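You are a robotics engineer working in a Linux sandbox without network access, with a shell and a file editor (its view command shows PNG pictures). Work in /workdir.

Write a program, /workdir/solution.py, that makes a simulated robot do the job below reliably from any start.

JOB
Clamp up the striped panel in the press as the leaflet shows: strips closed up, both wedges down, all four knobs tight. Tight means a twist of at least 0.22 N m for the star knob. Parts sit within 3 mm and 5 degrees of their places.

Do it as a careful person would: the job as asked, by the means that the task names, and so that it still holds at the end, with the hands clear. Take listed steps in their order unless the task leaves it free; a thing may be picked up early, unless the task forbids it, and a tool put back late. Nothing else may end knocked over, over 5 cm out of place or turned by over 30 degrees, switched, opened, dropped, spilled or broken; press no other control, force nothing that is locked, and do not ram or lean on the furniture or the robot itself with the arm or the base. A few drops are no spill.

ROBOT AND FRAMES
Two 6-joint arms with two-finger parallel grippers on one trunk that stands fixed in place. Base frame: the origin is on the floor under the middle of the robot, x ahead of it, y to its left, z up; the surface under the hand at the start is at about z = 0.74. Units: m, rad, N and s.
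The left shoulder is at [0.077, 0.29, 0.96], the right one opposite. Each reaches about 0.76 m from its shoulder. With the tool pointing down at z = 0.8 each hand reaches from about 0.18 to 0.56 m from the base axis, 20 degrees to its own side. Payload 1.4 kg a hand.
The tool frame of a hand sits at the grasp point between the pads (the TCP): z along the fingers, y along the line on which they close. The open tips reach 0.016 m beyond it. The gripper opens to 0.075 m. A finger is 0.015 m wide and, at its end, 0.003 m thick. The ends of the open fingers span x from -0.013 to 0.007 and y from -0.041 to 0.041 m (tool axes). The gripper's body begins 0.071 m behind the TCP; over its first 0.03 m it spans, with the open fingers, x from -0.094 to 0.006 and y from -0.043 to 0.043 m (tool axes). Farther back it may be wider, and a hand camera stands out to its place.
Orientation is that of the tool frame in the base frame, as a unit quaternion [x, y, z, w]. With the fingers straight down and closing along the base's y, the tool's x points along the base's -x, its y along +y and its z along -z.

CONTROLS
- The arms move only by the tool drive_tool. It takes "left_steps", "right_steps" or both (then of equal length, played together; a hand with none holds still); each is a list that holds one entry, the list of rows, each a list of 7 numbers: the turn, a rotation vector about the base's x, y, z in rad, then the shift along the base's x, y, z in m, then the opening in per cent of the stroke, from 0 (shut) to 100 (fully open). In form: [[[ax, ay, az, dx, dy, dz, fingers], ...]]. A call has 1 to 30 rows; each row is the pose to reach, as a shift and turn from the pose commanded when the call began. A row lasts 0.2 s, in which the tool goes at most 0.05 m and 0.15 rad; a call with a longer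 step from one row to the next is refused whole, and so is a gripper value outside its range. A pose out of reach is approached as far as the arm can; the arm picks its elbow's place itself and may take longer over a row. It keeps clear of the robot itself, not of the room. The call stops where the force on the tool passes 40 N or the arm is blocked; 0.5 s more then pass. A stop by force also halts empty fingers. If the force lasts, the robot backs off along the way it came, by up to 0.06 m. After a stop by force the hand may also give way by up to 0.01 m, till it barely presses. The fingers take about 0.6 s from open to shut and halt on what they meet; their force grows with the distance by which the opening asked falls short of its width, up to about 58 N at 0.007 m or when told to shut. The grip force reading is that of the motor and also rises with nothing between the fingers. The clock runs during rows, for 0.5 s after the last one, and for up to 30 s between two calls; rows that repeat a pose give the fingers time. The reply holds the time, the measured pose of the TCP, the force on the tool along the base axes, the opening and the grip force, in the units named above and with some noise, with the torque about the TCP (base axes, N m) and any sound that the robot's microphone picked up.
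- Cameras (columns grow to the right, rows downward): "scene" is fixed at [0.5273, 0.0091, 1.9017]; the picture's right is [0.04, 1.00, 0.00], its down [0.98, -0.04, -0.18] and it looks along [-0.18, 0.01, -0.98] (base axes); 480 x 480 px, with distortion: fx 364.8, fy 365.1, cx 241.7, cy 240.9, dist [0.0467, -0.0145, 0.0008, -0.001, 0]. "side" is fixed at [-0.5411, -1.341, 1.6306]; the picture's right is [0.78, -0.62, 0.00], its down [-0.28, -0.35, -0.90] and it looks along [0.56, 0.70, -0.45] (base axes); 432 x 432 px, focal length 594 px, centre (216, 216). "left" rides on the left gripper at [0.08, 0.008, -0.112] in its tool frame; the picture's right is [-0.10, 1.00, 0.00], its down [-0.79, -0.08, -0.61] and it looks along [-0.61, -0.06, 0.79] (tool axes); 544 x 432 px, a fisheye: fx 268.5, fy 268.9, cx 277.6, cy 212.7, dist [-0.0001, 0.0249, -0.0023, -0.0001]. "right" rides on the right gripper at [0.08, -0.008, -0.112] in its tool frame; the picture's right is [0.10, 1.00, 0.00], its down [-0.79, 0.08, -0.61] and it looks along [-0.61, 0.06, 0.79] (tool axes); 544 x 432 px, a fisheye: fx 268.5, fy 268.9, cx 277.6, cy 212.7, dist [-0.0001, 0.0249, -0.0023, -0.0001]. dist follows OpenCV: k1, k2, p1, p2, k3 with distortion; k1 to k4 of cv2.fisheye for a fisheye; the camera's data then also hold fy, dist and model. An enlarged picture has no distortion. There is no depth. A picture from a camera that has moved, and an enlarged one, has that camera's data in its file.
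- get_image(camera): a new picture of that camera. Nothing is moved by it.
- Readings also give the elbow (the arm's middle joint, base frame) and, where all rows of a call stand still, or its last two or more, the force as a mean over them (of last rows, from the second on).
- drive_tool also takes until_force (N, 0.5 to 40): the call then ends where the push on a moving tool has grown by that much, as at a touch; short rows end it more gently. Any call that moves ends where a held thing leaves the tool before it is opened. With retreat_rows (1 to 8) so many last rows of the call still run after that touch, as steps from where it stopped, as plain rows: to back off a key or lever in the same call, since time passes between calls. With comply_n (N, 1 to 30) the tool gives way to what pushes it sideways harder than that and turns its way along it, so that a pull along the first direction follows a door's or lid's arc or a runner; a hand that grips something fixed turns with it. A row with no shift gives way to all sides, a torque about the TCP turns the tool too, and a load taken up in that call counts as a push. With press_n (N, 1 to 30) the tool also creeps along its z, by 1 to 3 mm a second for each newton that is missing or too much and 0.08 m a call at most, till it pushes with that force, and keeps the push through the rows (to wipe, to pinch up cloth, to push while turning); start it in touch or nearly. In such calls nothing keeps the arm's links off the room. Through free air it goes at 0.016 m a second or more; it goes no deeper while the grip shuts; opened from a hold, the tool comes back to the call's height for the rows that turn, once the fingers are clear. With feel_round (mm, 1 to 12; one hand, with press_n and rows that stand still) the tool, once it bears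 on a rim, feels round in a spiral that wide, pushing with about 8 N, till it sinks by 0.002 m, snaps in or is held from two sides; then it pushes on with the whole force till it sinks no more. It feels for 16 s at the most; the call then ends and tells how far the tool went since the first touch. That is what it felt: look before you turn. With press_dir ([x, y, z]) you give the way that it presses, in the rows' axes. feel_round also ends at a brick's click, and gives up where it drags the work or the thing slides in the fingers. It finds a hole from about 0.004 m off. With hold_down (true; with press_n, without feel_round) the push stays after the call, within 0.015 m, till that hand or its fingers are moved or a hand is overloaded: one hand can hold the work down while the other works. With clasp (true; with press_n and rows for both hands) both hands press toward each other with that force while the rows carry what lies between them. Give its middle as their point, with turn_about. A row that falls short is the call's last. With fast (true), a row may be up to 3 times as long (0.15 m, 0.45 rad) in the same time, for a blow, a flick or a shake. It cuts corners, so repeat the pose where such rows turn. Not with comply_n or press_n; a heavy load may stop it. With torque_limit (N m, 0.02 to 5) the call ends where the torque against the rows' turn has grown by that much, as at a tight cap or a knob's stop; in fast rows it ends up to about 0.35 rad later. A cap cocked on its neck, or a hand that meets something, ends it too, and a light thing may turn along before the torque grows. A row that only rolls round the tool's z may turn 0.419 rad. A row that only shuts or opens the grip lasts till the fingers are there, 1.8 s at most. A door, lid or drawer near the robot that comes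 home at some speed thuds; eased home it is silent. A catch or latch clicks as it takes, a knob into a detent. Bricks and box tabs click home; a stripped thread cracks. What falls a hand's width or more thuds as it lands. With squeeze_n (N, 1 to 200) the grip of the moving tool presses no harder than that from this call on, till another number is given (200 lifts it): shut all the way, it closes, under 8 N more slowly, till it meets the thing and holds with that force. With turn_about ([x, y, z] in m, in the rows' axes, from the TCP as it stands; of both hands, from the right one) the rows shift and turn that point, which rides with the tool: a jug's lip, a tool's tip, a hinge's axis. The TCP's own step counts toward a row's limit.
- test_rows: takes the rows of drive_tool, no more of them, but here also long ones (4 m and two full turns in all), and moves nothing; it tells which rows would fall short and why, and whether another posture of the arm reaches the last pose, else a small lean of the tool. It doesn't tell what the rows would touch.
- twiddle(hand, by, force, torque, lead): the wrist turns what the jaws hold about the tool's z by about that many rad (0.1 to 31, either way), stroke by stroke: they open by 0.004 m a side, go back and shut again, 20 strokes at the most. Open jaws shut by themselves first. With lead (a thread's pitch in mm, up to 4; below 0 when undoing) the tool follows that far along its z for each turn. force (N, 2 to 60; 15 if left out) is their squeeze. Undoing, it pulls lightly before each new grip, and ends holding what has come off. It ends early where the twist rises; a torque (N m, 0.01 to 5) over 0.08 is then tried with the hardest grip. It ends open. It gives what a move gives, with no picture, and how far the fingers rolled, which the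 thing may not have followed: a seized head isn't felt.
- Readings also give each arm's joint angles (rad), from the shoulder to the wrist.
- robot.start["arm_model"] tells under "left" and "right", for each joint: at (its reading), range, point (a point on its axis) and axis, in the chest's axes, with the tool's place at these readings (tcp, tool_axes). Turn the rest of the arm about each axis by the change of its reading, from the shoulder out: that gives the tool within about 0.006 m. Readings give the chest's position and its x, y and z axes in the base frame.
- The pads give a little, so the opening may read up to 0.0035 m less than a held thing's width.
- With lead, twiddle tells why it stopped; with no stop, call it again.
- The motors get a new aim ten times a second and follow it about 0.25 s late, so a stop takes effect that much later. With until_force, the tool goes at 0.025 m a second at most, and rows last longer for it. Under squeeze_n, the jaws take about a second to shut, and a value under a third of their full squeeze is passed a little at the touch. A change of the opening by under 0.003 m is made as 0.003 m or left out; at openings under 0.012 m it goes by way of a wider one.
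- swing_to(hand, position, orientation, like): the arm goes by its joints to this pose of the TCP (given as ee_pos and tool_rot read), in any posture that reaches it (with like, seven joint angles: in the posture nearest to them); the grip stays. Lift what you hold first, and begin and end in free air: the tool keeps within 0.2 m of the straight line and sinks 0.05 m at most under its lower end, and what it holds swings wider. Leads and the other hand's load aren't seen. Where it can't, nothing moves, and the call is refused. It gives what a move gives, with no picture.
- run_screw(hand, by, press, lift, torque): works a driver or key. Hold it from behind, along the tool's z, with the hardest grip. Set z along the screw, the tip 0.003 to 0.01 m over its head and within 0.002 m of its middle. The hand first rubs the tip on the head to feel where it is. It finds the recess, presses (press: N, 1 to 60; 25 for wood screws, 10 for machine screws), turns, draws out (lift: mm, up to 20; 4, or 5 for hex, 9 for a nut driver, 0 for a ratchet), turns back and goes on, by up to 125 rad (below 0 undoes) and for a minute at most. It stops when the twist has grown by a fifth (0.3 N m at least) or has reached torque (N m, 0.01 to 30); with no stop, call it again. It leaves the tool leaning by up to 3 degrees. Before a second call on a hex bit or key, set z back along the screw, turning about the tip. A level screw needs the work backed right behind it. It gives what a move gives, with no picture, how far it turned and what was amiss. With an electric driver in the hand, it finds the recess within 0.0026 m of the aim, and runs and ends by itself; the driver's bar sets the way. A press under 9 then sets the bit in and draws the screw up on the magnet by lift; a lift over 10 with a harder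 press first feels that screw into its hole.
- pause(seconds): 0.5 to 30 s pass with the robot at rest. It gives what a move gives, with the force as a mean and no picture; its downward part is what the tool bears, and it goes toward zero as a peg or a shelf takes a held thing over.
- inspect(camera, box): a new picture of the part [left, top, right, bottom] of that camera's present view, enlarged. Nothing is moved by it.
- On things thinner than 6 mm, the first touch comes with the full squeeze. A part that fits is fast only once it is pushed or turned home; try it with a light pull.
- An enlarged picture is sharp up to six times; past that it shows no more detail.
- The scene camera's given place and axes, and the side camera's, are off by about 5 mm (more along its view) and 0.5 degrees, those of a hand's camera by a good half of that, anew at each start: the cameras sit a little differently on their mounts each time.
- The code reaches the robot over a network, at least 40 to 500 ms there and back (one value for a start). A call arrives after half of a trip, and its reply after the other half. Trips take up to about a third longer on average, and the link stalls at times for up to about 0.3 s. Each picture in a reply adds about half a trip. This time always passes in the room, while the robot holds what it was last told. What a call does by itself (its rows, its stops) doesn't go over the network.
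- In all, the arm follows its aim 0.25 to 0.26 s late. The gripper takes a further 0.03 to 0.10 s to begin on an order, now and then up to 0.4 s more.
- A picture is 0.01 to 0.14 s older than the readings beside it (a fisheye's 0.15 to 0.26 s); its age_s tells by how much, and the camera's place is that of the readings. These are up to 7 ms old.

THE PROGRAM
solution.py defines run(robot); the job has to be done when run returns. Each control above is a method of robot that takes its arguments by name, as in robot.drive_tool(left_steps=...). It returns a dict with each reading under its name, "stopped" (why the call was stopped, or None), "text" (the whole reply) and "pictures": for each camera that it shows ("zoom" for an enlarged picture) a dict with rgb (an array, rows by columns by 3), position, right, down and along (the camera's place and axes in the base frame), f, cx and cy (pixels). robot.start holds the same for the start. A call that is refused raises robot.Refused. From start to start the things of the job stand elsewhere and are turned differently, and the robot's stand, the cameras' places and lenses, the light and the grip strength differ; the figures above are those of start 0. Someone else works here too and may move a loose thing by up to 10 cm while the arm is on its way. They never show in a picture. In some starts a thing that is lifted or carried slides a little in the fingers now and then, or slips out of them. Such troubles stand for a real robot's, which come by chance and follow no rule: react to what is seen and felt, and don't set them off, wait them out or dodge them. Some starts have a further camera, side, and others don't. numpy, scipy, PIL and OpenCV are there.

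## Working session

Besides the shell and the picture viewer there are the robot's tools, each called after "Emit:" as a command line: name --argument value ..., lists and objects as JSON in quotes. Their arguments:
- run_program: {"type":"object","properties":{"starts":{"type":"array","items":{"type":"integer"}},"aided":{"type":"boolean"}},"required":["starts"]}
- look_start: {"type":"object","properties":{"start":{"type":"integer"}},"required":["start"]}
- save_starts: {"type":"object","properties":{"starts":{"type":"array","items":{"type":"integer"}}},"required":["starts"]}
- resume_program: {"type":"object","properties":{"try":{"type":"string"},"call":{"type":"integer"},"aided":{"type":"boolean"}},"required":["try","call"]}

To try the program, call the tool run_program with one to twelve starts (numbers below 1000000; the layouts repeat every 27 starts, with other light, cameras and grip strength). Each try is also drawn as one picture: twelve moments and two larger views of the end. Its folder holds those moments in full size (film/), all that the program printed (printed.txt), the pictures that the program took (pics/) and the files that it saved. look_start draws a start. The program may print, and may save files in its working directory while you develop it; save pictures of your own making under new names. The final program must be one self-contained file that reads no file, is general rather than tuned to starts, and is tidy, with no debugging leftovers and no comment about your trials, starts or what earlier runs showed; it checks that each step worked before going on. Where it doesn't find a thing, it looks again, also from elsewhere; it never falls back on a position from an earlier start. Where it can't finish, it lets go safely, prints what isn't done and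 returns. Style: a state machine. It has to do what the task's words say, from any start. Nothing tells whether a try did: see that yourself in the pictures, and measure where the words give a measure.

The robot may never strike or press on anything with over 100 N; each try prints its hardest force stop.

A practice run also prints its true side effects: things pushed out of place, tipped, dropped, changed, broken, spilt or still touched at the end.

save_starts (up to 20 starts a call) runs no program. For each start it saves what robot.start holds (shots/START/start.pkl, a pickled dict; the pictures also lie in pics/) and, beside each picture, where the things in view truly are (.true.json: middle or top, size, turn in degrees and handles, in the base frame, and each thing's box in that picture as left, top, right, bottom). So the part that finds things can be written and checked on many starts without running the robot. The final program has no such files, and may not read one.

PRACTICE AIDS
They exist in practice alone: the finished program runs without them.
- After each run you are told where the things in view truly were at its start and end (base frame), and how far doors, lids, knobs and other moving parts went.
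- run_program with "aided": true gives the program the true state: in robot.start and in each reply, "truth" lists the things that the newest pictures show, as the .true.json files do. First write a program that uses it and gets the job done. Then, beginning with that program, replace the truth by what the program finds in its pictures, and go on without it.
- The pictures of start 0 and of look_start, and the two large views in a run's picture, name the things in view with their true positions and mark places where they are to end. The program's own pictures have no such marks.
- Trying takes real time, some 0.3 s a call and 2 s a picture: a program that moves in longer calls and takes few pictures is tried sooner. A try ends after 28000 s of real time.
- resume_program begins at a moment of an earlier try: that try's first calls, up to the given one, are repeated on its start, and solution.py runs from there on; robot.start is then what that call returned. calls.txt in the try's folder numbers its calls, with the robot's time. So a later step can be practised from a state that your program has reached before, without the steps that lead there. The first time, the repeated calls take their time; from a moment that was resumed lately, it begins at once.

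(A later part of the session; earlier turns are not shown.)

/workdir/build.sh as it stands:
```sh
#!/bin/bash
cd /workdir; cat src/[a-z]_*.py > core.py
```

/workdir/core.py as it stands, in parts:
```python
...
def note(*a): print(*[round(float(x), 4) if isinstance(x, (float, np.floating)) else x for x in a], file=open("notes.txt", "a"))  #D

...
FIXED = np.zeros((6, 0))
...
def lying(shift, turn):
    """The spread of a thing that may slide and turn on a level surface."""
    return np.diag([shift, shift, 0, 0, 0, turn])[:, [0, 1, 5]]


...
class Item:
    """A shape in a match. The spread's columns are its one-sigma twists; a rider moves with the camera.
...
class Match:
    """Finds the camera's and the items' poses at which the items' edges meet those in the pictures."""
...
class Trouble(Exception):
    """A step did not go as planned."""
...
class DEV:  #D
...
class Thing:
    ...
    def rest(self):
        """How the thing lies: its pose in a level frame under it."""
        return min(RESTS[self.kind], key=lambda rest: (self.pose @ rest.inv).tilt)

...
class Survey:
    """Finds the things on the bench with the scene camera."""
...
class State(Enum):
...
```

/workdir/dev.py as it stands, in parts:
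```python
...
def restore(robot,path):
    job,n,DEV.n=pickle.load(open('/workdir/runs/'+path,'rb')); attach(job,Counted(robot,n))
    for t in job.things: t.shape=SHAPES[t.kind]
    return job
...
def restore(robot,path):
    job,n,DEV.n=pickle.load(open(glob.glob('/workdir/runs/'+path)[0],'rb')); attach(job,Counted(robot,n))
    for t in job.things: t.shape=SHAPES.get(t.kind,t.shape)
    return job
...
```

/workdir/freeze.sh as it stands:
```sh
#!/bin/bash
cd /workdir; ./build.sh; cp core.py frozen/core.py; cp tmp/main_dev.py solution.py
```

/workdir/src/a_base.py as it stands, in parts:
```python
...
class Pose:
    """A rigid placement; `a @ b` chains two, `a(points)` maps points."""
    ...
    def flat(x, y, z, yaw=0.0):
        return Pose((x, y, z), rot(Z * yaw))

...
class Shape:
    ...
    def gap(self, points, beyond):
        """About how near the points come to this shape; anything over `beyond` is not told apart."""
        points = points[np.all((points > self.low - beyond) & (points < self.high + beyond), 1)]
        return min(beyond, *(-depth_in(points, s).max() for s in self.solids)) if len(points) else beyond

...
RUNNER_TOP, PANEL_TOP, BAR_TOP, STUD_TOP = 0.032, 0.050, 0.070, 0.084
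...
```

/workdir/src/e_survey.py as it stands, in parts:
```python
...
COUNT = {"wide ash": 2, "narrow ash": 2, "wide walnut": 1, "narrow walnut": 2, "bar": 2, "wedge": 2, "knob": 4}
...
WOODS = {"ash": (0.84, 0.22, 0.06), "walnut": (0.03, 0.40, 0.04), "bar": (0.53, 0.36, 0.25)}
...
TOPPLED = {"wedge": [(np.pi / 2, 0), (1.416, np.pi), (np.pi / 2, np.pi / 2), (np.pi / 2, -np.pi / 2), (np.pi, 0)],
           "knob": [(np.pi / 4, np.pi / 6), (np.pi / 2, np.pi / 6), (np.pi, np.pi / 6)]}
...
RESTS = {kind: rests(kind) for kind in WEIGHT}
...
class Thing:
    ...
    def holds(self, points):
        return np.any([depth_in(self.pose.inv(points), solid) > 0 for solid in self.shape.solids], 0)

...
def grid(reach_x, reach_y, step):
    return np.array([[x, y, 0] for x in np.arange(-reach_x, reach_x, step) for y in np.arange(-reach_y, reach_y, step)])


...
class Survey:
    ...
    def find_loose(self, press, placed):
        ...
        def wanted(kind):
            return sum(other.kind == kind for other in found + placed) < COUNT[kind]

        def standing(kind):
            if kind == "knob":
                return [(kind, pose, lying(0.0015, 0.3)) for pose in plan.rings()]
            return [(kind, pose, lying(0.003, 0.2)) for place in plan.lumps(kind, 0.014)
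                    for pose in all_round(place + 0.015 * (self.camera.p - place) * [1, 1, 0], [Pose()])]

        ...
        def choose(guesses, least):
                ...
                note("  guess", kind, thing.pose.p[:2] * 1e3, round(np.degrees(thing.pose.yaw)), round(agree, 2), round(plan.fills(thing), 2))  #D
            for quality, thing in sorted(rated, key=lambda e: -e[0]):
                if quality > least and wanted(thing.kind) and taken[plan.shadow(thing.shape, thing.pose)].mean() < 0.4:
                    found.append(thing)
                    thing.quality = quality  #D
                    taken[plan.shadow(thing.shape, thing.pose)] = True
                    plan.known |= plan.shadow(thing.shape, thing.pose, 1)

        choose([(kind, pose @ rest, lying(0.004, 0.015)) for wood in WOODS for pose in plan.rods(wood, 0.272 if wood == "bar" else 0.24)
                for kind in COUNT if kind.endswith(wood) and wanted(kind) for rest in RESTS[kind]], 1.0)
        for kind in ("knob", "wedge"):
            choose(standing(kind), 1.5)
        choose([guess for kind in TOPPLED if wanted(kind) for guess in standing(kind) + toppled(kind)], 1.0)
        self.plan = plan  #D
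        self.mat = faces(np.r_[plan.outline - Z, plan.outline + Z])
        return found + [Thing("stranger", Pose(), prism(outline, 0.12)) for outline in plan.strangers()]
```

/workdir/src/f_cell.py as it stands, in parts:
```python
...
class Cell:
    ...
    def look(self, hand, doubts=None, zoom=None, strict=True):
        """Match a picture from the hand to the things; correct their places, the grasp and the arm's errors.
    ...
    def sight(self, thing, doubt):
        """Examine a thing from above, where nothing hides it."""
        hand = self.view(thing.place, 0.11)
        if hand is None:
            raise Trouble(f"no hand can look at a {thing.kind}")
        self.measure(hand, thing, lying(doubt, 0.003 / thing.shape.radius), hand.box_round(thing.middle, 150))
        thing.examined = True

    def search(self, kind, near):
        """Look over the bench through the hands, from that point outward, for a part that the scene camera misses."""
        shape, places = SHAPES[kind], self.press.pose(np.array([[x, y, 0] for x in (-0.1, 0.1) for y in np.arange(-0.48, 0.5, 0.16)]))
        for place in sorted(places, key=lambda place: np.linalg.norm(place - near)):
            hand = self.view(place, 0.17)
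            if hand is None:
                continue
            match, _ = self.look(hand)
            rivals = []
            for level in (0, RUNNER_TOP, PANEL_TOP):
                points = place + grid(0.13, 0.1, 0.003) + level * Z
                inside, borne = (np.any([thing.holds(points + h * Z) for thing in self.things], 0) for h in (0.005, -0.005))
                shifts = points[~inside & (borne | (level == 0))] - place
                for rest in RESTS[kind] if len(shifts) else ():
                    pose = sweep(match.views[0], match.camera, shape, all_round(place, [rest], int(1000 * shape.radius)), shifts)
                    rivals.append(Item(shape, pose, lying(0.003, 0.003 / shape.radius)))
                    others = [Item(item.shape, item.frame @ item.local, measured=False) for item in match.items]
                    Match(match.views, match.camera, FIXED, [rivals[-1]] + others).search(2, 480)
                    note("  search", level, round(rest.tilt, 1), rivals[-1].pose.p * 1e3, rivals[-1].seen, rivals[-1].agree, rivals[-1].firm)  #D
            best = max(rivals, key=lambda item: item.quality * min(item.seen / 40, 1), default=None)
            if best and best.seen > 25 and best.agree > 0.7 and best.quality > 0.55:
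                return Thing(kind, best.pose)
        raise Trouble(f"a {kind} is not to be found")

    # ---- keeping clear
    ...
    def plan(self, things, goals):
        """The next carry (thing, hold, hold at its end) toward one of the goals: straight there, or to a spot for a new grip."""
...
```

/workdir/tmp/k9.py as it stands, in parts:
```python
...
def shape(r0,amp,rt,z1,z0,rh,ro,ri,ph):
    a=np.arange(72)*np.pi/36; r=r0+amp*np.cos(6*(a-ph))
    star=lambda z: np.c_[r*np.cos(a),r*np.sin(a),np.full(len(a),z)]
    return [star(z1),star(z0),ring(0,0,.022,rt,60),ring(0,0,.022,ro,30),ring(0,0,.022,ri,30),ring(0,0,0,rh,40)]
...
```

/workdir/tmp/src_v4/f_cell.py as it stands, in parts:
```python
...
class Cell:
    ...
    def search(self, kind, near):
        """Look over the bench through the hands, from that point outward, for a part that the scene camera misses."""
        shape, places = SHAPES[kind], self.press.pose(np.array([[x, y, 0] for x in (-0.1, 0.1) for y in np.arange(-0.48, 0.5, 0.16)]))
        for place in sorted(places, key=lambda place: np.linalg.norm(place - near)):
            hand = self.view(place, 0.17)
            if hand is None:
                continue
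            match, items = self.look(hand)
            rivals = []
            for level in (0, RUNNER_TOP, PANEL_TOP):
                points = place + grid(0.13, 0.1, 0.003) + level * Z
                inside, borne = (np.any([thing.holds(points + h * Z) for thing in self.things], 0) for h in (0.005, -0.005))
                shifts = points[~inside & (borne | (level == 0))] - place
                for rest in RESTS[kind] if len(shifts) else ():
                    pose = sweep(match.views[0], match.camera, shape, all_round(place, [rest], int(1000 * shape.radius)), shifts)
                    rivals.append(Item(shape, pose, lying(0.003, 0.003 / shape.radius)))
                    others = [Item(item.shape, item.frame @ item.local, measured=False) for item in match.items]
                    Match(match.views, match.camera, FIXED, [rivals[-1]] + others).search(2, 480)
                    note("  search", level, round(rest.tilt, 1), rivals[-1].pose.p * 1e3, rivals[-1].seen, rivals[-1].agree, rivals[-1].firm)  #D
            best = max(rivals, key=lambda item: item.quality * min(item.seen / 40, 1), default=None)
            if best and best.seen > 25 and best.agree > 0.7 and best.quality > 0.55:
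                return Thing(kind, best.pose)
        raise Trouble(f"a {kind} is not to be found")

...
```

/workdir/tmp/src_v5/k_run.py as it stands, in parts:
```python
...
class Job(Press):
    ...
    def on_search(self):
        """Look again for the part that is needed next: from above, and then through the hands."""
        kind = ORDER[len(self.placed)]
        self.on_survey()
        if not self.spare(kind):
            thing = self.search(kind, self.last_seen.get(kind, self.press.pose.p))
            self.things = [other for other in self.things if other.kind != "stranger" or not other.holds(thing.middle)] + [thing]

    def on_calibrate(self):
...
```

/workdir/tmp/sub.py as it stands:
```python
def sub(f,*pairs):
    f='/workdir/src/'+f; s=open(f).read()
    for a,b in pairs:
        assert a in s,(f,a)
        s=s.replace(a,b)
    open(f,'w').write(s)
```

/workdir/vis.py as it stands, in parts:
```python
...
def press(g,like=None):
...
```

```bash
cd /workdir && python - <<E
import glob,json,re,os,ast,collections
R=collections.defaultdict(list)
for d in sorted(glob.glob('runs/*_start*')):
    s=int(d.split('start')[1])
    if os.path.exists(d+'/notes.txt'):
        L=open(d+'/notes.txt').read().split('\n')
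        if not L[0].startswith('STATE SURVEY 0'): continue
        sv=[l for l in L if l.startswith('SURVEY')][:1]
        if not sv: continue
        try: T=eval(sv[0][7:].replace('np.float64','float').replace('np.float32','float'))
        except Exception as e: continue
        q=[(k,v) for k,v in T if k not in('press','leaflet','stranger')]
        R[s%27].append((os.path.basename(d).replace('_start','_'),len(q),[(k,v) for k,v in q if v<(1.45 if k!='knob' else 1.25)]))
for k in sorted(R): print(k,len(R[k]),[r for r in R[k] if r[1]!=15 or r[2]])
E
sed -n 250,335p src/f_cell.py
```

```text
0 3 []
1 2 [('052_244', 15, [('narrow walnut', 1.2)]), ('055_298', 14, [])]
2 3 [('052_245', 15, [('narrow walnut', 1.4)]), ('054_272', 15, [('narrow walnut', 1.3)]), ('055_299', 15, [('narrow walnut', 1.4)])]
3 1 [('031_3', 15, [('narrow walnut', 1.2)])]
4 2 []
5 2 [('046_113', 15, [('knob', 1.2)]), ('047_140', 15, [('knob', 1.2)])]
6 1 []
7 2 []
8 1 []
9 2 []
10 2 []
11 1 []
12 1 [('048_201', 15, [('narrow walnut', 1.3)])]
13 2 []
14 5 [('046_122', 15, [('narrow walnut', 1.4)]), ('050_230', 15, [('narrow walnut', 1.4), ('knob', 1.2)]), ('052_257', 15, [('narrow walnut', 1.4), ('knob', 1.2)])]
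15 2 []
16 4 [('050_232', 15, [('knob', 1.2)])]
17 1 []
18 1 []
19 2 []
20 3 [('048_209', 15, [('knob', 1.1)])]
21 2 []
22 2 []
23 2 []
24 2 [('055_294', 15, [('narrow walnut', 1.3)])]
25 2 []
26 2 []
    def route(self, hand, goal):
        """Joint angles up, across and down to the goal: well clear of everything, but for its two ends."""
        start, width = hand.tool, hand.width if hand.held else hand.opening

        def gaps(q):
            return self.clearance(hand.tool_at(q), width, hand.held, hand.grasp), hand.trunk_gap(q, hand.held, hand.grasp)

        def safe(q):
            tool = hand.tool_at(q)
            away = min(np.linalg.norm((tool.p - end.p)[:2]) + 0.1 * np.linalg.norm(end.twist_to(tool)[3:]) for end in (start, goal))
            lowest = min(pose(shape.corners)[:, 2].min() for shape, pose in self.bodies(tool, width, hand.held, hand.grasp))
            gap, trunk = gaps(q)
            return gap >= min(0.018, needed + 0.15 * away) and trunk >= needed and lowest - BENCH >= min(0.052, away)

        needed = min(0.012, 0.7 * min(gaps(hand.solve(goal, -0.04))))
        least = min(0.001, min(gaps(hand.q)) - 0.001)
        for height in (0, 0.03, 0.06, 0.09, 0.12, 0.16, 0.2, 0.25):
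            level = min(start.p[2], goal.p[2]) + height
            over_start = self.raised(hand, start, max(level - start.p[2], 0))
            over_goal = self.raised(hand, goal, max(level - goal.p[2], 0.012))
            if over_start is None or over_goal is None:
                continue
            up, down = hand.line(start, [over_start], 0.025), hand.line(over_goal, [goal], 0.012)
            if up is None or down is None:
                continue
            a, b = up[-1], hand.solve(over_goal, -0.04)
            n = int(max(np.abs(b - a).max() / 0.11, np.linalg.norm(over_goal.p - over_start.p) / 0.03)) + 1
            across = [a + (b - a) * k / (2 * n) for k in range(2 * n + 1)]
            if all(map(safe, across)) and all(min(gaps(q)) > least for q in up[1:] + down):
                return up + across[2::2] + down
        raise Trouble(f"no clear way for the {hand.name} arm")

    def travel(self, hand, goal):
        for other in self.hands:
            if other is not hand:
                self.retire(other)
        if hand.solve(goal, -0.04) is None:
            raise Trouble(f"the {hand.name} arm cannot reach")
        hand.follow(self.route(hand, goal))

    def rise(self, hand, height, **options):
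        above = self.raised(hand, hand.tool, height)
        if above is not None and height > 0:
            hand.move(above, **{"step": 0.012, **options})

    def retire(self, hand):
        """Lift the hand clear of everything and park it."""
        if not hand.parked:
            try:
                hand.follow(self.route(hand, hand.tool_at(inverse(hand.side, hand.rest))))
            except Trouble:
                self.rise(hand, BENCH + 0.17 - hand.tool.p[2], step=0.03)
            hand.park()

    # ---- grasping

    def reaches(self, hand, tool):
        """Whether the hand can come straight down to this pose."""
        low = hand.solve(tool, 0.02)
        high = None if low is None else hand.solve(tool.shifted(0.035 * Z), 0.0)
        return high is not None and min(hand.trunk_gap(low), hand.trunk_gap(high)) > 0.004

    def find_hold(self, hand, thing, pose, grip, taking):
        """The handiest way for the hand to take the thing at that pose with this grip, or to leave it there."""
        fits = LEAVING if not taking else TAKING + BRUSHING if grip.rough else TAKING
        for tilt in TILTS[:7 if grip.rough else 5] if taking and thing.kind not in TOPPLED else (0,):
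            tilted = [tool.nudged(np.r_[0.014 * abs(tilt) * Z, tilt * np.cross(tool.R[:, 1], Z)], tool(PAD)) for tool in grip.tools]
            rooms = [joint_room(hand.solve(pose @ tool)) for tool in tilted]
            for k in np.argsort(rooms)[::-1]:
                tool = pose @ tilted[k]
                if rooms[k] > 0.02 and self.reaches(hand, tool):
                    for spare, margin, cost in fits:
                        if all(self.clearance(tool.shifted(h * Z), grip.width + spare, ignore=[thing], beyond=0.004) > margin for h in (0, 0.02)):
                            bend = hand.solve(tool)[2]
                            stretch = max(1.2 - bend, 0) * (2 if taking else 10) + 15 * max(STRETCHED - bend, 0)
                            cost += 40 * abs(tilt) + 12 * max(0.3 - rooms[k], 0) + stretch
                            return Hold(hand, grip, pose, grip.tools[k], tilted[k], grip.width + spare, cost)
        return None

    def best_holds(self, thing, most=12):
        holds = []
        for grip, hand in product(GRIPS[thing.kind][thing.rest], self.hands):
            if len(holds) == most and grip.cost + 1 > holds[-1].total:
                break
            if hold := self.find_hold(hand, thing, thing.pose, grip, True):
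                holds = sorted(holds + [hold], key=lambda hold: hold.total)[:most]
```

```bash
cd /workdir && grep -n -i "leaflet" src/*.py | cut -c1-220; grep -n "^import\|^from" src/*.py; grep -n "class Shape" -A48 src/a_base.py | cut -c1-200
```

```text
src/a_base.py:252:def leaflet_shape():
src/a_base.py:259:SHAPES = {"press": press_shape(), "leaflet": leaflet_shape(), "wide ash": strip_shape(0.036), "narrow ash": strip_shape(0.026),
src/e_survey.py:245:    def find_leaflet(self, press):
src/e_survey.py:247:        pose = sweep(self.views[0], self.camera, SHAPES["leaflet"], guesses, grid(0.12, 0.28, 0.005))
src/e_survey.py:248:        item = Item(SHAPES["leaflet"], pose, lying(0.004, 0.02))
src/e_survey.py:250:        return [Thing("leaflet", item.pose)] if item.agree > 0.5 else []
src/e_survey.py:253:        """The leaflet, the parts that are not yet in the press, and whatever else stands on the mat."""
src/e_survey.py:254:        found = self.find_leaflet(press)
src/a_base.py:1:from contextlib import suppress
src/a_base.py:2:from enum import Enum, auto
src/a_base.py:3:from itertools import product
src/a_base.py:5:import cv2
src/a_base.py:6:import numpy as np
src/a_base.py:7:from scipy.spatial import ConvexHull
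src/a_base.py:8:from scipy.spatial.transform import Rotation
128:class Shape:
129-    """Convex solids, and points with tangents on the edges that a camera can see; rims show only in outline."""
130-
131-    def __init__(self, boxes=(), curves=(), studs=(), solids=(), rims=(), step=0.004):
132-        self.studs, self.rims = studs, rims
133-        self.solids = [faces(corners) for corners in boxes]
134-        parts = [self._real(*line_samples(c[a], c[b], step)) for c in boxes for a, b in BOX_EDGES] + list(curves)
135-        self.P, self.T = (np.concatenate(x) for x in zip(*parts))
136-        others = [post(x, y, r * 0.97, z0, z1) for x, y, r, z0, z1 in studs] + list(solids)
137-        self.solids += [faces(corners) for corners in others]
138-        self.pieces = list(boxes) + others
139-        self.corners = np.concatenate(self.pieces)
140-        self.skin = np.concatenate([self.corners, self.P] + [P for P, _ in rims])
141-        self.low, self.high = self.corners.min(0), self.corners.max(0)
142-        self.middle = (self.low + self.high) / 2
143-        self.radius = np.linalg.norm(self.corners - self.middle, axis=1).max()
144-
145-    def _real(self, P, T):
146-        """Drop edge points that lie inside the union of the boxes or on a flat part of its skin."""
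147-        u = unit(np.cross(T, [0.36, 0.48, 0.8]))
148-        a = (np.arange(16) * np.pi / 8 + 0.1)[:, None, None]
149-        around = P + 3e-4 * (np.cos(a) * u + np.sin(a) * np.cross(T, u))
150-        filled = np.any([depth_in(around, s) > 0 for s in self.solids], 0).sum(0)
151-        keep = (np.abs(filled - 8) > 1) & (filled < 15)
152-        return P[keep], T[keep]
153-
154-    def edges(self, eye):
155-        """The fixed edges and the outlines of the round studs as seen from the eye."""
156-        parts = [(self.P, self.T)]
157-        for P, T in self.rims:
158-            outline = ~self.hides(P, 2 * P - eye)
159-            parts.append((P[outline], T[outline]))
160-        for x, y, r, z0, z1 in self.studs:
161-            toward = np.arctan2(eye[1] - y, eye[0] - x)
162-            half = np.arccos(r / max(np.hypot(eye[0] - x, eye[1] - y), 1.01 * r))
163-            for a in (toward - half, toward + half):
164-                u, v = x + r * np.cos(a), y + r * np.sin(a)
165-                parts.append(line_samples((u, v, z0), (u, v, z1), 0.0025))
166-        return tuple(np.concatenate(x) for x in zip(*parts))
167-
168-    def gap(self, points, beyond):
169-        """About how near the points come to this shape; anything over `beyond` is not told apart."""
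170-        points = points[np.all((points > self.low - beyond) & (points < self.high + beyond), 1)]
171-        return min(beyond, *(-depth_in(points, s).max() for s in self.solids)) if len(points) else beyond
172-
173-    def hides(self, points, eye):
174-        """Which of the points this shape covers from the eye (all in its own frame)."""
175-        D = eye - points
176-        along = np.clip(((self.middle - points) * D).sum(1) / (D * D).sum(1), 0, 1)
```

```bash
cd /workdir && cp -r src tmp/src_v6 && cd tmp && python - <<'E'
from sub import sub
sub('f_cell.py',
('''            match, _ = self.look(hand)
            rivals = []
            for level in (0, RUNNER_TOP, PANEL_TOP):
                points = place + grid(0.13, 0.1, 0.003) + level * Z
                inside, borne = (np.any([thing.holds(points + h * Z) for thing in self.things], 0) for h in (0.005, -0.005))
''','''            match, items = self.look(hand)
            rivals, known = [], [thing for thing in self.things if thing.kind != "stranger"]
            for level in (0, RUNNER_TOP, PANEL_TOP):
                points = place + grid(0.13, 0.1, 0.003) + level * Z
                inside, borne = (np.any([thing.holds(points + h * Z) for thing in known], 0) for h in (0.005, -0.005))
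'''),
('''                    others = [Item(item.shape, item.frame @ item.local, measured=False) for item in match.items]
                    Match(match.views, match.camera, FIXED, [rivals[-1]] + others).search(2, 480)
''','''                    others = [Item(item.shape, item.frame @ item.local, measured=False)
                              for item in [items[thing] for thing in known if thing in items] + match.items[-1:]]
                    Match(match.views, match.camera, FIXED, [rivals[-1]] + others).search(2, 480)
'''),
('''            best = max(rivals, key=lambda item: item.quality * min(item.seen / 40, 1), default=None)
            if best and best.seen > 25 and best.agree > 0.7 and best.quality > 0.55:
                return Thing(kind, best.pose)
        raise Trouble(f"a {kind} is not to be found")
''','''            rivals = [item for item in rivals if all(thing.gap(shape, item.pose, 0.01) > 0.003 for thing in known if thing.kind == "leaflet")]
            best = max(rivals, key=lambda item: item.quality * min(item.seen / 40, 1), default=None)
            if best and best.seen > 25 and best.agree > 0.7 and best.quality > 0.55 and self.confirm(Thing(kind, best.pose)):
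                return
        raise Trouble(f"a {kind} is not to be found")

    def confirm(self, thing):
        """Count the thing among the known ones, in place of any stranger there, if a second look shows it too."""
        before = self.things
        self.things = [other for other in before if other.kind != "stranger" or not other.holds(thing.pose(thing.shape.skin)).any()] + [thing]
        try:
            self.sight(thing, 0.003)
        except Trouble:
            self.things = before
        return thing in self.things
'''))
sub('k_run.py',
('''            thing = self.search(kind, self.last_seen.get(kind, self.press.pose.p))
            self.things = [other for other in self.things if other.kind != "stranger" or not other.holds(thing.middle)] + [thing]
''','''            self.search(kind, self.last_seen.get(kind, self.press.pose.p))
'''))
sub('e_survey.py',
('''        def standing(kind):
''','''        def long(shifts, turns):
            woods = {kind.split()[-1] for kind in COUNT if kind not in TOPPLED and wanted(kind)}
            rods = [(wood, pose) for wood in sorted(woods) for pose in plan.rods(wood, 0.272 if wood == "bar" else 0.24)]
            return [(kind, pose @ Pose.flat(shift, 0, 0, turn) @ rest, lying(0.004, 0.015)) for wood, pose in rods
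                    for kind in COUNT if kind.endswith(wood) and wanted(kind) for shift, turn, rest in product(shifts, turns, RESTS[kind])]

        def standing(kind):
'''),
('''        choose([(kind, pose @ rest, lying(0.004, 0.015)) for wood in WOODS for pose in plan.rods(wood, 0.272 if wood == "bar" else 0.24)
                for kind in COUNT if kind.endswith(wood) and wanted(kind) for rest in RESTS[kind]], 1.0)
''','''        choose(long([0], [0]), 1.5)
        choose(long([-0.012, 0, 0.012], [-0.07, -0.035, 0, 0.035, 0.07]), 1.0)
'''))
E
cd /workdir && ./build.sh && grep -n "class Pose" -A45 src/a_base.py | cut -c1-160 | head -70; (python tmp/s4.py 055_start298 052_start244 054_start272 055_start299 & python tmp/s4.py  031_start3 048_start201 055_start294 052_start257; wait)
```

```text
40:class Pose:
41-    """A rigid placement; `a @ b` chains two, `a(points)` maps points."""
42-
43-    def __init__(self, p=(0, 0, 0), R=np.eye(3)):
44-        self.p, self.R = np.array(p, float), np.array(R, float)
45-
46-    @staticmethod
47-    def flat(x, y, z, yaw=0.0):
48-        return Pose((x, y, z), rot(Z * yaw))
49-
50-    def __matmul__(self, other):
51-        return Pose(self.p + self.R @ other.p, self.R @ other.R)
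52-
53-    def __call__(self, points):
54-        return np.asarray(points, float) @ self.R.T + self.p
55-
56-    @property
57-    def inv(self):
58-        return Pose(-self.R.T @ self.p, self.R.T)
59-
60-    @property
61-    def yaw(self):
62-        return np.arctan2(self.R[1, 0], self.R[0, 0])
63-
64-    @property
65-    def tilt(self):
66-        return np.arccos(np.clip(self.R[2, 2], -1, 1))
67-
68-    def shifted(self, d):
69-        return Pose(self.p + d, self.R)
70-
71-    def nudged(self, twist, pivot=None):
72-        """Shift by twist[:3] and turn by twist[3:] about the pivot, in the outer frame's axes."""
73-        pivot = self.p if pivot is None else pivot
74-        M = rot(twist[3:])
75-        return Pose(pivot + M @ (self.p - pivot) + twist[:3], M @ self.R)
76-
77-    @staticmethod
78-    def of(twist):
79-        return Pose(twist[:3], rot(twist[3:]))
80-
81-    def twist_to(self, other):
82-        return np.r_[other.p - self.p, rotvec(other.R @ self.R.T)]
83-
84-
85-def tool_axes(heading, lean=0.0):
055_start298/1 na1.9 ww1.9 wa1.9 b1.9 b1.9 wa1.8 na1.8 nw1.6 nw1.4 k1.7 k1.7 k1.5 w2.0 w1.9 k1.5[!knob 2mm 26]  ['leaflet', 'stranger', 'stranger', 'stranger'] 28s
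031_start3/3 b2.0 ww1.9 b1.9 wa1.9 nw1.9 wa1.8 na1.7 na1.7 nw1.2 k1.8 k1.7 k1.6 w1.9 w1.8 k1.4  ['leaflet', 'stranger', 'stranger'] 29s
052_start244/1 wa2.0 wa2.0 na2.0 na1.9 b1.8 ww1.8 nw1.7 b1.7 nw1.2 k1.7 k1.5[!knob 2mm -10] w2.0 w1.8 k1.7 k1.4  ['leaflet', 'stranger', 'stranger', 'stranger'] 28s
048_start201/12 b2.0 nw2.0 wa1.9 wa1.9 b1.9 ww1.9 na1.8 na1.7 nw1.3 k1.7 k1.7 k1.6 w1.9 w1.8 k1.5  ['leaflet', 'stranger', 'stranger'] 30s
054_start272/2 b2.0 na2.0 b2.0 wa1.9 nw1.9 wa1.9 ww1.8 na1.8 nw1.4 k1.8 k1.7 k1.7 k1.6 w1.9 w1.9  ['leaflet', 'stranger', 'stranger', 'stranger'] 21s
055_start294/24 b2.0 na1.9 wa1.9 na1.9 wa1.9 nw1.8 b1.8 ww1.8 nw1.5 k1.8 k1.7 k1.5[!knob 3mm 27] w1.9[!wedge 2mm -179] w1.8 k1.5  ['leaflet', 'stranger', 'stranger'] 31s
055_start299/2 nw1.9 wa1.8 wa1.8 b1.8 ww1.7 na1.7 b1.7 na1.6 nw1.4 k1.7 k1.6 k1.6 w2.0 w1.9 k1.4[!knob 2mm -11]  ['leaflet', 'stranger', 'stranger', 'stranger'] 29s
052_start257/14 ww1.9 wa1.9 nw1.9 b1.9 b1.9 na1.8 wa1.7 na1.7 nw1.4 k1.7 k1.7 w1.9 w1.6 k1.4[!knob 6mm -1] k1.2[!knob 1mm 19]  ['leaflet', 'stranger', 'stranger', 'stranger', 'stranger'] 26s
```

```bash
cd /workdir && grep -n "^STATE" runs/055_start298/notes.txt | sed -n 18,30p; ./freeze.sh; cat > solution.py <<'E'
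import sys; sys.path.insert(0,'/workdir/frozen'); import core; sys.path.insert(0,'/workdir')
from dev import *
def run(robot):
    fit=core.Survey.fit
    def blind(s,kind,*a):
        t,q=fit(s,kind,*a); return t,(0 if kind=='narrow walnut' else q)
    core.Survey.fit=blind
    DEV.halt=['SET_WEDGE']; DEV.report=[]
    with suppress(Halt):
        job=restore(robot,'055_start298/ck_262.pkl'); job.troubles=[]
        job.run(State.SEARCH)
E
```

```text
1063:STATE LAY_STRIP 229 437.6
1091:STATE CLOSE_STRIP 251 476.9
1106:STATE SEARCH 262 492.6
1188:STATE LAY_STRIP 279 534.8
1207:STATE RECOVER 291 585.2
1208:STATE SURVEY 293 585.2
1270:STATE LAY_STRIP 305 599.4
1280:STATE RECOVER 309 625.0
1281:STATE SURVEY 311 625.0
1345:STATE SEARCH 323 639.0
1417:STATE LAY_STRIP 336 669.1
1428:STATE RECOVER 344 706.5
1429:STATE SURVEY 346 706.5
```

Emit:
resume_program --try "055_start298" --call 262 --aided true

```text
start 298: the program ran to its end; ended at 1248 s after 251 calls; force stops 0; side effects: none; picture: runs/056_start298/film.png
truly, at the start (base frame, m): wide ash strip middle [0.425, 0.296, 0.749], turned 0.0 degrees; narrow walnut strip middle [0.519, 0.476, 0.749], turned -21.0 degrees; narrow ash strip middle [0.439, -0.21, 0.749], turned 0.0 degrees; wide walnut strip middle [0.425, -0.271, 0.749], turned -1.0 degrees; narrow ash strip middle [0.432, 0.235, 0.749], turned 0.0 degrees; narrow walnut strip middle [0.536, 0.139, 0.749], turned -1.0 degrees; wide ash strip middle [0.425, 0.419, 0.749], turned -180.0 degrees; press wedge middle [0.462, -0.444, 0.763], turned 127.0 degrees; oak clamping bar middle [0.435, -0.336, 0.75], turned -90.0 degrees; press wedge middle [0.604, -0.327, 0.763], turned -109.0 degrees; oak clamping bar middle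 [0.435, -0.394, 0.75], turned -90.0 degrees; star knob middle [0.283, -0.495, 0.751], turned 73.0 degrees; star knob middle [0.458, -0.523, 0.751], turned -1.0 degrees; star knob middle [0.567, -0.481, 0.751], turned 94.0 degrees; star knob middle [0.375, -0.463, 0.751], turned -10.0 degrees
truly, at the end (base frame, m): wide ash strip middle [0.548, -0.019, 0.781], turned -90.0 degrees; narrow walnut strip middle [0.519, 0.476, 0.749], turned -21.0 degrees; narrow ash strip middle [0.497, -0.019, 0.781], turned 90.0 degrees; wide walnut strip middle [0.47, -0.021, 0.781], turned 90.0 degrees; narrow ash strip middle [0.443, -0.021, 0.781], turned -90.0 degrees; narrow walnut strip middle [0.52, -0.02, 0.781], turned -90.0 degrees; wide ash strip middle [0.425, 0.419, 0.749], turned -180.0 degrees; press wedge middle [0.462, -0.444, 0.763], turned 127.0 degrees; oak clamping bar middle [0.435, -0.336, 0.75], turned -90.0 degrees; press wedge middle [0.604, -0.327, 0.763], turned -109.0 degrees; oak clamping bar middle [0.435, -0.394, 0.75], turned -90.0 degrees; star knob middle [0.283, -0.495, 0.751], turned 73.0 degrees; star knob middle [0.458, -0.523, 0.751], turned -1.0 degrees; star knob middle [0.567, -0.481, 0.751], turned 94.0 degrees; star knob middle [0.375, -0.463, 0.751], turned -10.0 degrees; model divider middle [0.345, -0.623, 0.8], turned -90.0 degrees
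not done: laying the strips, setting the wedges, pushing the wedges down, laying the bars, putting on the knobs, tightening the knobs, the last check (the narrow walnut is not where it was expected)
```

```bash
cd /workdir && grep -v "guess\|^move\|still" runs/056_start298/notes.txt | head -90 | cut -c1-200
```

```text
STATE SEARCH 262 492.9
SURVEY [('press', 0), ('leaflet', 0), ('bar', 1.9), ('wide ash', 1.9), ('bar', 1.9), ('knob', 1.7), ('knob', 1.6), ('knob', 1.6), ('wedge', 2.0), ('wedge', 1.9), ('knob', 1.5), ('stranger', 0), ('stra
MISSING ['narrow walnut'] 
look right agree 0.9634 cam [-0.54  0.17  0.33  0.34  2.03  0.18] [('press', 801, 0.94, 0.0), ('wide ash', 108, 1.0, 1.0), ('narrow walnut', 113, 0.99, 0.95), ('narrow ash', 121, 1.0, 1.0), ('wide wal
  pic 50
  search 0 0.0 [264.48  77.19 740.  ] 304.87 0.1857 0.0084
  search 0 1.6 [ 322.94 -126.39  754.  ] 66.3643 0.1356 0.0324
  search 0.032 0.0 [420.92  30.51 772.  ] 268.1716 0.2953 0.1717
  search 0.032 1.6 [427.84 -62.11 786.  ] 314.7399 0.5401 0.1495
  search 0.05 0.0 [433.6  -36.96 790.  ] 317.685 0.4216 0.2311
  search 0.05 1.6 [446.23  69.01 804.  ] 316.16 0.4384 0.2674
look right agree 0.9675 cam [ 0.91 -0.14  0.86  0.68 -3.77 -0.52] [('press', 305, 0.93, 0.0), ('wide ash', 128, 0.99, 0.98), ('narrow walnut', 101, 1.0, 1.0), ('narrow ash', 86, 1.0, 1.0), ('wide waln
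  pic 51
  search 0 0.0 [625.41 -44.23 740.  ] 49.0 1.0 1.0
  search 0 1.6 [671.98 -29.16 754.  ] 290.0315 0.845 0.0159
  search 0.032 0.0 [522.28  22.64 772.  ] 135.8444 0.7325 0.0567
  search 0.032 1.6 [566.91  35.2  786.  ] 251.6839 0.2543 0.1638
  search 0.05 0.0 [541.83 -19.17 790.  ] 297.652 0.5911 0.4446
  search 0.05 1.6 [586.21 -14.08 804.  ] 312.9181 0.6663 0.0174
look right agree 0.9446 cam [ 0.05 -0.37 -0.26  0.15 -0.22 -0.57] [('press', 230, 0.91, 0.0), ('wide ash', 132, 0.94, 0.73), ('narrow walnut', 106, 0.93, 0.74), ('narrow ash', 91, 1.0, 1.0), ('wide wa
  pic 52
look right agree 0.9529 cam [-0.38  0.17 -0.19 -0.16 -0.16  0.66] [('press', 1083, 0.94, 0.0), ('narrow walnut', 81, 0.97, 0.81), ('narrow ash', 68, 1.0, 1.0), ('wide walnut', 77, 0.94, 0.79), ('narro
  pic 53
  search 0 0.0 [ 475.29 -177.84  740.  ] 268.1132 0.4212 0.0971
  search 0 1.6 [ 465.97 -166.39  754.  ] 198.383 0.4242 0.1188
  search 0.032 0.0 [420.23 -90.93 772.  ] 267.2037 0.3199 0.099
  search 0.032 1.6 [426.05 -82.42 786.  ] 293.6629 0.3711 0.0412
  search 0.05 0.0 [334.23 -84.24 790.  ] 311.2138 0.459 0.0447
  search 0.05 1.6 [ 441.67 -131.6   804.  ] 321.7222 0.3107 0.2641
look right agree 0.9749 cam [-0.06  0.29 -0.1   1.19  0.25 -0.82] [('press', 392, 0.96, 0.0), ('wide ash', 130, 0.99, 0.94), ('narrow walnut', 128, 0.97, 0.77), ('narrow ash', 123, 1.0, 1.0), ('wide w
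  pic 54
  search 0 0.0 [616.04 -84.22 740.  ] 92.8263 0.1616 0.0064
  search 0 1.6 [663.52 -87.09 754.  ] 309.2486 0.473 0.008
  search 0.032 0.0 [572.17 -83.75 772.  ] 187.8526 0.1857 0.0198
  search 0.032 1.6 [578.46 -89.34 786.  ] 268.4247 0.1701 0.015
  search 0.05 0.0 [469.65 -83.87 790.  ] 260.0746 0.5435 0.1869
  search 0.05 1.6 [592.72 -87.25 804.  ] 317.7968 0.3773 0.1244
look left agree 0.863 cam [-0.47 -0.7   0.06 -1.61  1.23 -1.47] [('press', 1052, 0.83, 0.0), ('narrow walnut', 92, 0.98, 0.84), ('narrow ash', 88, 0.98, 0.86), ('wide walnut', 79, 0.98, 0.86), ('narro
  pic 55
  search 0 0.0 [238.75  39.34 740.  ] 254.71 0.4141 0.0536
  search 0 1.6 [486.65 139.75 754.  ] 212.1628 0.2096 0.0505
  search 0.032 0.0 [421.36  43.   772.  ] 235.5208 0.2756 0.0602
  search 0.032 1.6 [409.1   45.71 786.  ] 251.5437 0.3513 0.04
  search 0.05 0.0 [335.    44.44 790.  ] 309.4279 0.4281 0.0441
  search 0.05 1.6 [506.3   42.88 804.  ] 248.3585 0.5896 0.1333
look left agree 0.9554 cam [ 0.74  0.01  0.07 -0.39 -1.53  2.41] [('press', 405, 0.89, 0.0), ('wide ash', 130, 0.99, 0.93), ('narrow walnut', 119, 0.99, 0.98), ('narrow ash', 125, 0.99, 0.89), ('wide 
  pic 56
  search 0 0.0 [615.64  37.76 740.  ] 117.9347 0.4273 0.0066
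  search 0 1.6 [602.69  37.76 754.  ] 125.4867 0.3604 0.0175
  search 0.032 0.0 [571.11  40.37 772.  ] 185.0975 0.1602 0.0115
  search 0.032 1.6 [563.47  36.41 786.  ] 259.553 0.1864 0.0044
  search 0.05 0.0 [578.88  37.59 790.  ] 316.8915 0.505 0.018
  search 0.05 1.6 [502.92  37.49 804.  ] 306.1317 0.3831 0.0177
look right agree 0.828 cam [ 0.03  0.73 -0.37  0.27  1.16 -0.  ] [('press', 991, 0.78, 0.0), ('bar', 240, 0.91, 0.82), ('bar', 173, 0.99, 0.98)]
  pic 57
  search 0 0.0 [ 452.87 -420.09  740.  ] 156.7791 0.3676 0.0239
  search 0 1.6 [ 420.34 -350.85  754.  ] 245.3223 0.2416 0.1062
look right agree 0.9619 cam [ 0.11  0.13  0.45  0.99 -0.69  0.15] [('press', 270, 1.0, 0.0), ('wide ash', 53, 1.0, 1.0), ('narrow walnut', 43, 0.98, 0.94), ('narrow ash', 23, 1.0, 1.0), ('bar', 80, 0.
  pic 58
  search 0 0.0 [ 461.59 -364.76  740.  ] 89.5137 0.2123 0.1419
  search 0 1.6 [ 671.45 -248.45  754.  ] 302.0969 0.314 0.0794
look left agree 0.75 cam [-0.05  0.03 -0.15  0.47  0.96 -1.22] [('press', 1022, 0.72, 0.0), ('wide ash', 181, 0.92, 0.59)]
  pic 59
  search 0 0.0 [433.01 389.93 740.  ] 204.3278 0.305 0.0583
  search 0 1.6 [432.74 402.48 754.  ] 241.4534 0.4498 0.0497
look left agree 0.7568 cam [ 0.5  -0.14  0.12 -0.38 -0.71  1.13] [('press', 386, 0.65, 0.0), ('narrow walnut', 83, 0.99, 0.97), ('narrow ash', 42, 1.0, 1.0), ('wide walnut', 16, 1.0, 1.0), ('wide ash'
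  pic 60
  search 0 0.0 [462.58 385.29 740.  ] 89.5834 0.0781 0.0274
  search 0 1.6 [592.5  393.03 754.  ] 314.2055 0.1464 0.041
look right agree 0.9451 cam [-0.01  0.42  0.11  0.2  -0.07 -0.08] [('bar', 213, 0.97, 0.56), ('bar', 193, 0.98, 0.85), ('knob', 117, 0.92, 0.89), ('knob', 110, 0.85, 0.79)]
  pic 61
  search 0 0.0 [ 436.86 -422.68  740.  ] 254.3374 0.334 0.0326
  search 0 1.6 [ 433.86 -410.57  754.  ] 309.1638 0.2334 0.0657
look right agree 0.9566 cam [-0.15  0.02  0.03 -0.14  0.15  0.01] [('bar', 64, 0.98, 0.96), ('bar', 62, 0.97, 0.91), ('knob', 104, 0.93, 0.88)]
  pic 62
  search 0 0.0 [ 432.86 -410.23  740.  ] 56.2712 0.2805 0.0274
  search 0 1.6 [ 464.59 -398.57  754.  ] 97.1922 0.0926 0.0326
look left agree 0.9338 cam [ 0.17 -0.01 -0.27  0.03  0.08  0.12] [('wide ash', 136, 0.93, 0.61)]
  pic 63
  search 0 0.0 [497.78 485.07 740.  ] 275.5525 0.7614 0.008
  search 0 1.6 [258.81 542.48 754.  ] 247.2485 0.5142 0.4506
look left agree 1.0 cam [-0.03 -0.11 -0.08 -0.22  0.09  0.03] [('wide ash', 30, 1.0, 1.0)]
  pic 64
  search 0 0.0 [622.19 555.69 740.  ] 311.5912 0.5782 0.1345
  search 0 1.6 [647.56 547.87 754.  ] 318.474 0.5041 0.0136
TROUBLE a narrow walnut is not to be found
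STATE RECOVER 334 799.3
STATE SURVEY 336 799.3
SURVEY [('press', 0), ('leaflet', 0), ('bar', 1.9), ('bar', 1.9), ('wide ash', 1.9), ('knob', 1.7), ('knob', 1.7), ('knob', 1.5), ('wedge', 2.0), ('wedge', 1.9), ('knob', 1.4), ('stranger', 0), ('stra
MISSING ['narrow walnut'] 
```

```bash
cd /workdir && cp solution.py tmp/main_blind.py && cd tmp && python - <<'E'
from sub import sub
sub('f_cell.py',
('''            rivals, known = [], [thing for thing in self.things if thing.kind != "stranger"]
''','''            rivals, known = [], [thing for thing in self.things if thing.kind != "stranger"]
            covers = [items[thing] for thing in known if thing in items] + match.items[-1:]
'''),
('''                    rivals.append(Item(shape, pose, lying(0.003, 0.003 / shape.radius)))
                    others = [Item(item.shape, item.frame @ item.local, measured=False)
                              for item in [items[thing] for thing in known if thing in items] + match.items[-1:]]
                    Match(match.views, match.camera, FIXED, [rivals[-1]] + others).search(2, 480)
                    note("  search", level, round(rest.tilt, 1), rivals[-1].pose.p * 1e3, rivals[-1].seen, rivals[-1].agree, rivals[-1].firm)  #D
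''','''                    for slide in [0] if kind in TOPPLED else np.arange(-4, 5) * 0.01:
                        rivals.append(Item(shape, pose @ Pose(slide * X), lying(0.003, 0.003 / shape.radius)))
                        others = [Item(item.shape, item.frame @ item.local, measured=False) for item in covers]
                        Match(match.views, match.camera, FIXED, [rivals[-1]] + others).search(2, 480)
                        rivals[-1].quality > 0.5 and note("  search", level, round(rest.tilt, 1), rivals[-1].pose.p * 1e3, rivals[-1].seen, rivals[-1].agree, rivals[-1].firm)  #D
'''))
E
cd /workdir; ./freeze.sh; cp tmp/main_blind.py solution.py
```

```text
(no output)
```

Emit:
resume_program --try "055_start298" --call 262 --aided true

```text
start 298: the program ran to its end; ended at 923 s after 144 calls; force stops 0; side effects: none; picture: runs/057_start298/film.png
truly, at the start (base frame, m): wide ash strip middle [0.425, 0.296, 0.749], turned 0.0 degrees; narrow walnut strip middle [0.519, 0.476, 0.749], turned -21.0 degrees; narrow ash strip middle [0.439, -0.21, 0.749], turned 0.0 degrees; wide walnut strip middle [0.425, -0.271, 0.749], turned -1.0 degrees; narrow ash strip middle [0.432, 0.235, 0.749], turned 0.0 degrees; narrow walnut strip middle [0.536, 0.139, 0.749], turned -1.0 degrees; wide ash strip middle [0.425, 0.419, 0.749], turned -180.0 degrees; press wedge middle [0.462, -0.444, 0.763], turned 127.0 degrees; oak clamping bar middle [0.435, -0.336, 0.75], turned -90.0 degrees; press wedge middle [0.604, -0.327, 0.763], turned -109.0 degrees; oak clamping bar middle [0.435, -0.394, 0.75], turned -90.0 degrees; star knob middle [0.283, -0.495, 0.751], turned 73.0 degrees; star knob middle [0.458, -0.523, 0.751], turned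 -1.0 degrees; star knob middle [0.567, -0.481, 0.751], turned 94.0 degrees; star knob middle [0.375, -0.463, 0.751], turned -10.0 degrees
truly, at the end (base frame, m): wide ash strip middle [0.553, -0.019, 0.781], turned -90.0 degrees; narrow walnut strip middle [0.425, -0.02, 0.781], turned -90.0 degrees; narrow ash strip middle [0.502, -0.019, 0.781], turned 90.0 degrees; wide walnut strip middle [0.475, -0.021, 0.781], turned 90.0 degrees; narrow ash strip middle [0.448, -0.021, 0.781], turned -90.0 degrees; narrow walnut strip middle [0.525, -0.02, 0.781], turned -90.0 degrees; wide ash strip middle [0.397, -0.02, 0.781], turned 90.0 degrees; press wedge middle [0.462, -0.444, 0.763], turned 127.0 degrees; oak clamping bar middle [0.435, -0.336, 0.75], turned -90.0 degrees; press wedge middle [0.604, -0.327, 0.763], turned -109.0 degrees; oak clamping bar middle [0.435, -0.394, 0.75], turned -90.0 degrees; star knob middle [0.283, -0.495, 0.751], turned 73.0 degrees; star knob middle [0.458, -0.523, 0.751], turned -1.0 degrees; star knob middle [0.567, -0.481, 0.751], turned 94.0 degrees; star knob middle [0.375, -0.463, 0.751], turned -10.0 degrees; model divider middle [0.345, -0.623, 0.8], turned -90.0 degrees
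```

```bash
cd /workdir && ./freeze.sh && cat > tmp/sumrun.py <<'E'
import sys,glob,re,os
for d in sorted(glob.glob(f'/workdir/runs/{sys.argv[1]}_start*')):
    L=open(d+'/notes.txt').read().split('\n'); s=int(d.split('start')[1])
    T=[l[8:] for l in L if l.startswith('TROUBLE')]; M=[l for l in L if l.startswith('MISSING') and '[]' not in l]
    print(s,s%27,T,M[:2])
E
python tmp/sumrun.py 055
```

```text
290 20 [] []
291 21 ['the right arm cannot reach', 'the right arm cannot reach', 'the right arm cannot reach', 'the wedge does not come to lie over its place', 'the right arm stopped: stopped in row 1 (right hand): the force on the tool passed its limit at 40 N (the readings are from after the stop); the commanded pose is now the measured one'] []
292 22 ['the narrow ash is not where it was expected'] []
293 23 [] []
294 24 ['a knob has been moved'] []
295 25 [] []
296 26 [] []
297 0 [] []
298 1 ['the fingers missed the narrow walnut', 'the left arm cannot reach', 'the narrow walnut is not where it was expected', 'the narrow walnut is not where it was expected', 'the narrow walnut is not where it was expected', 'the narrow walnut is not where it was expected', 'a narrow walnut has been moved', 'no way to bring a narrow walnut to its place'] ["MISSING ['narrow walnut'] ", "MISSING ['narrow walnut'] "]
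299 2 [] []
```

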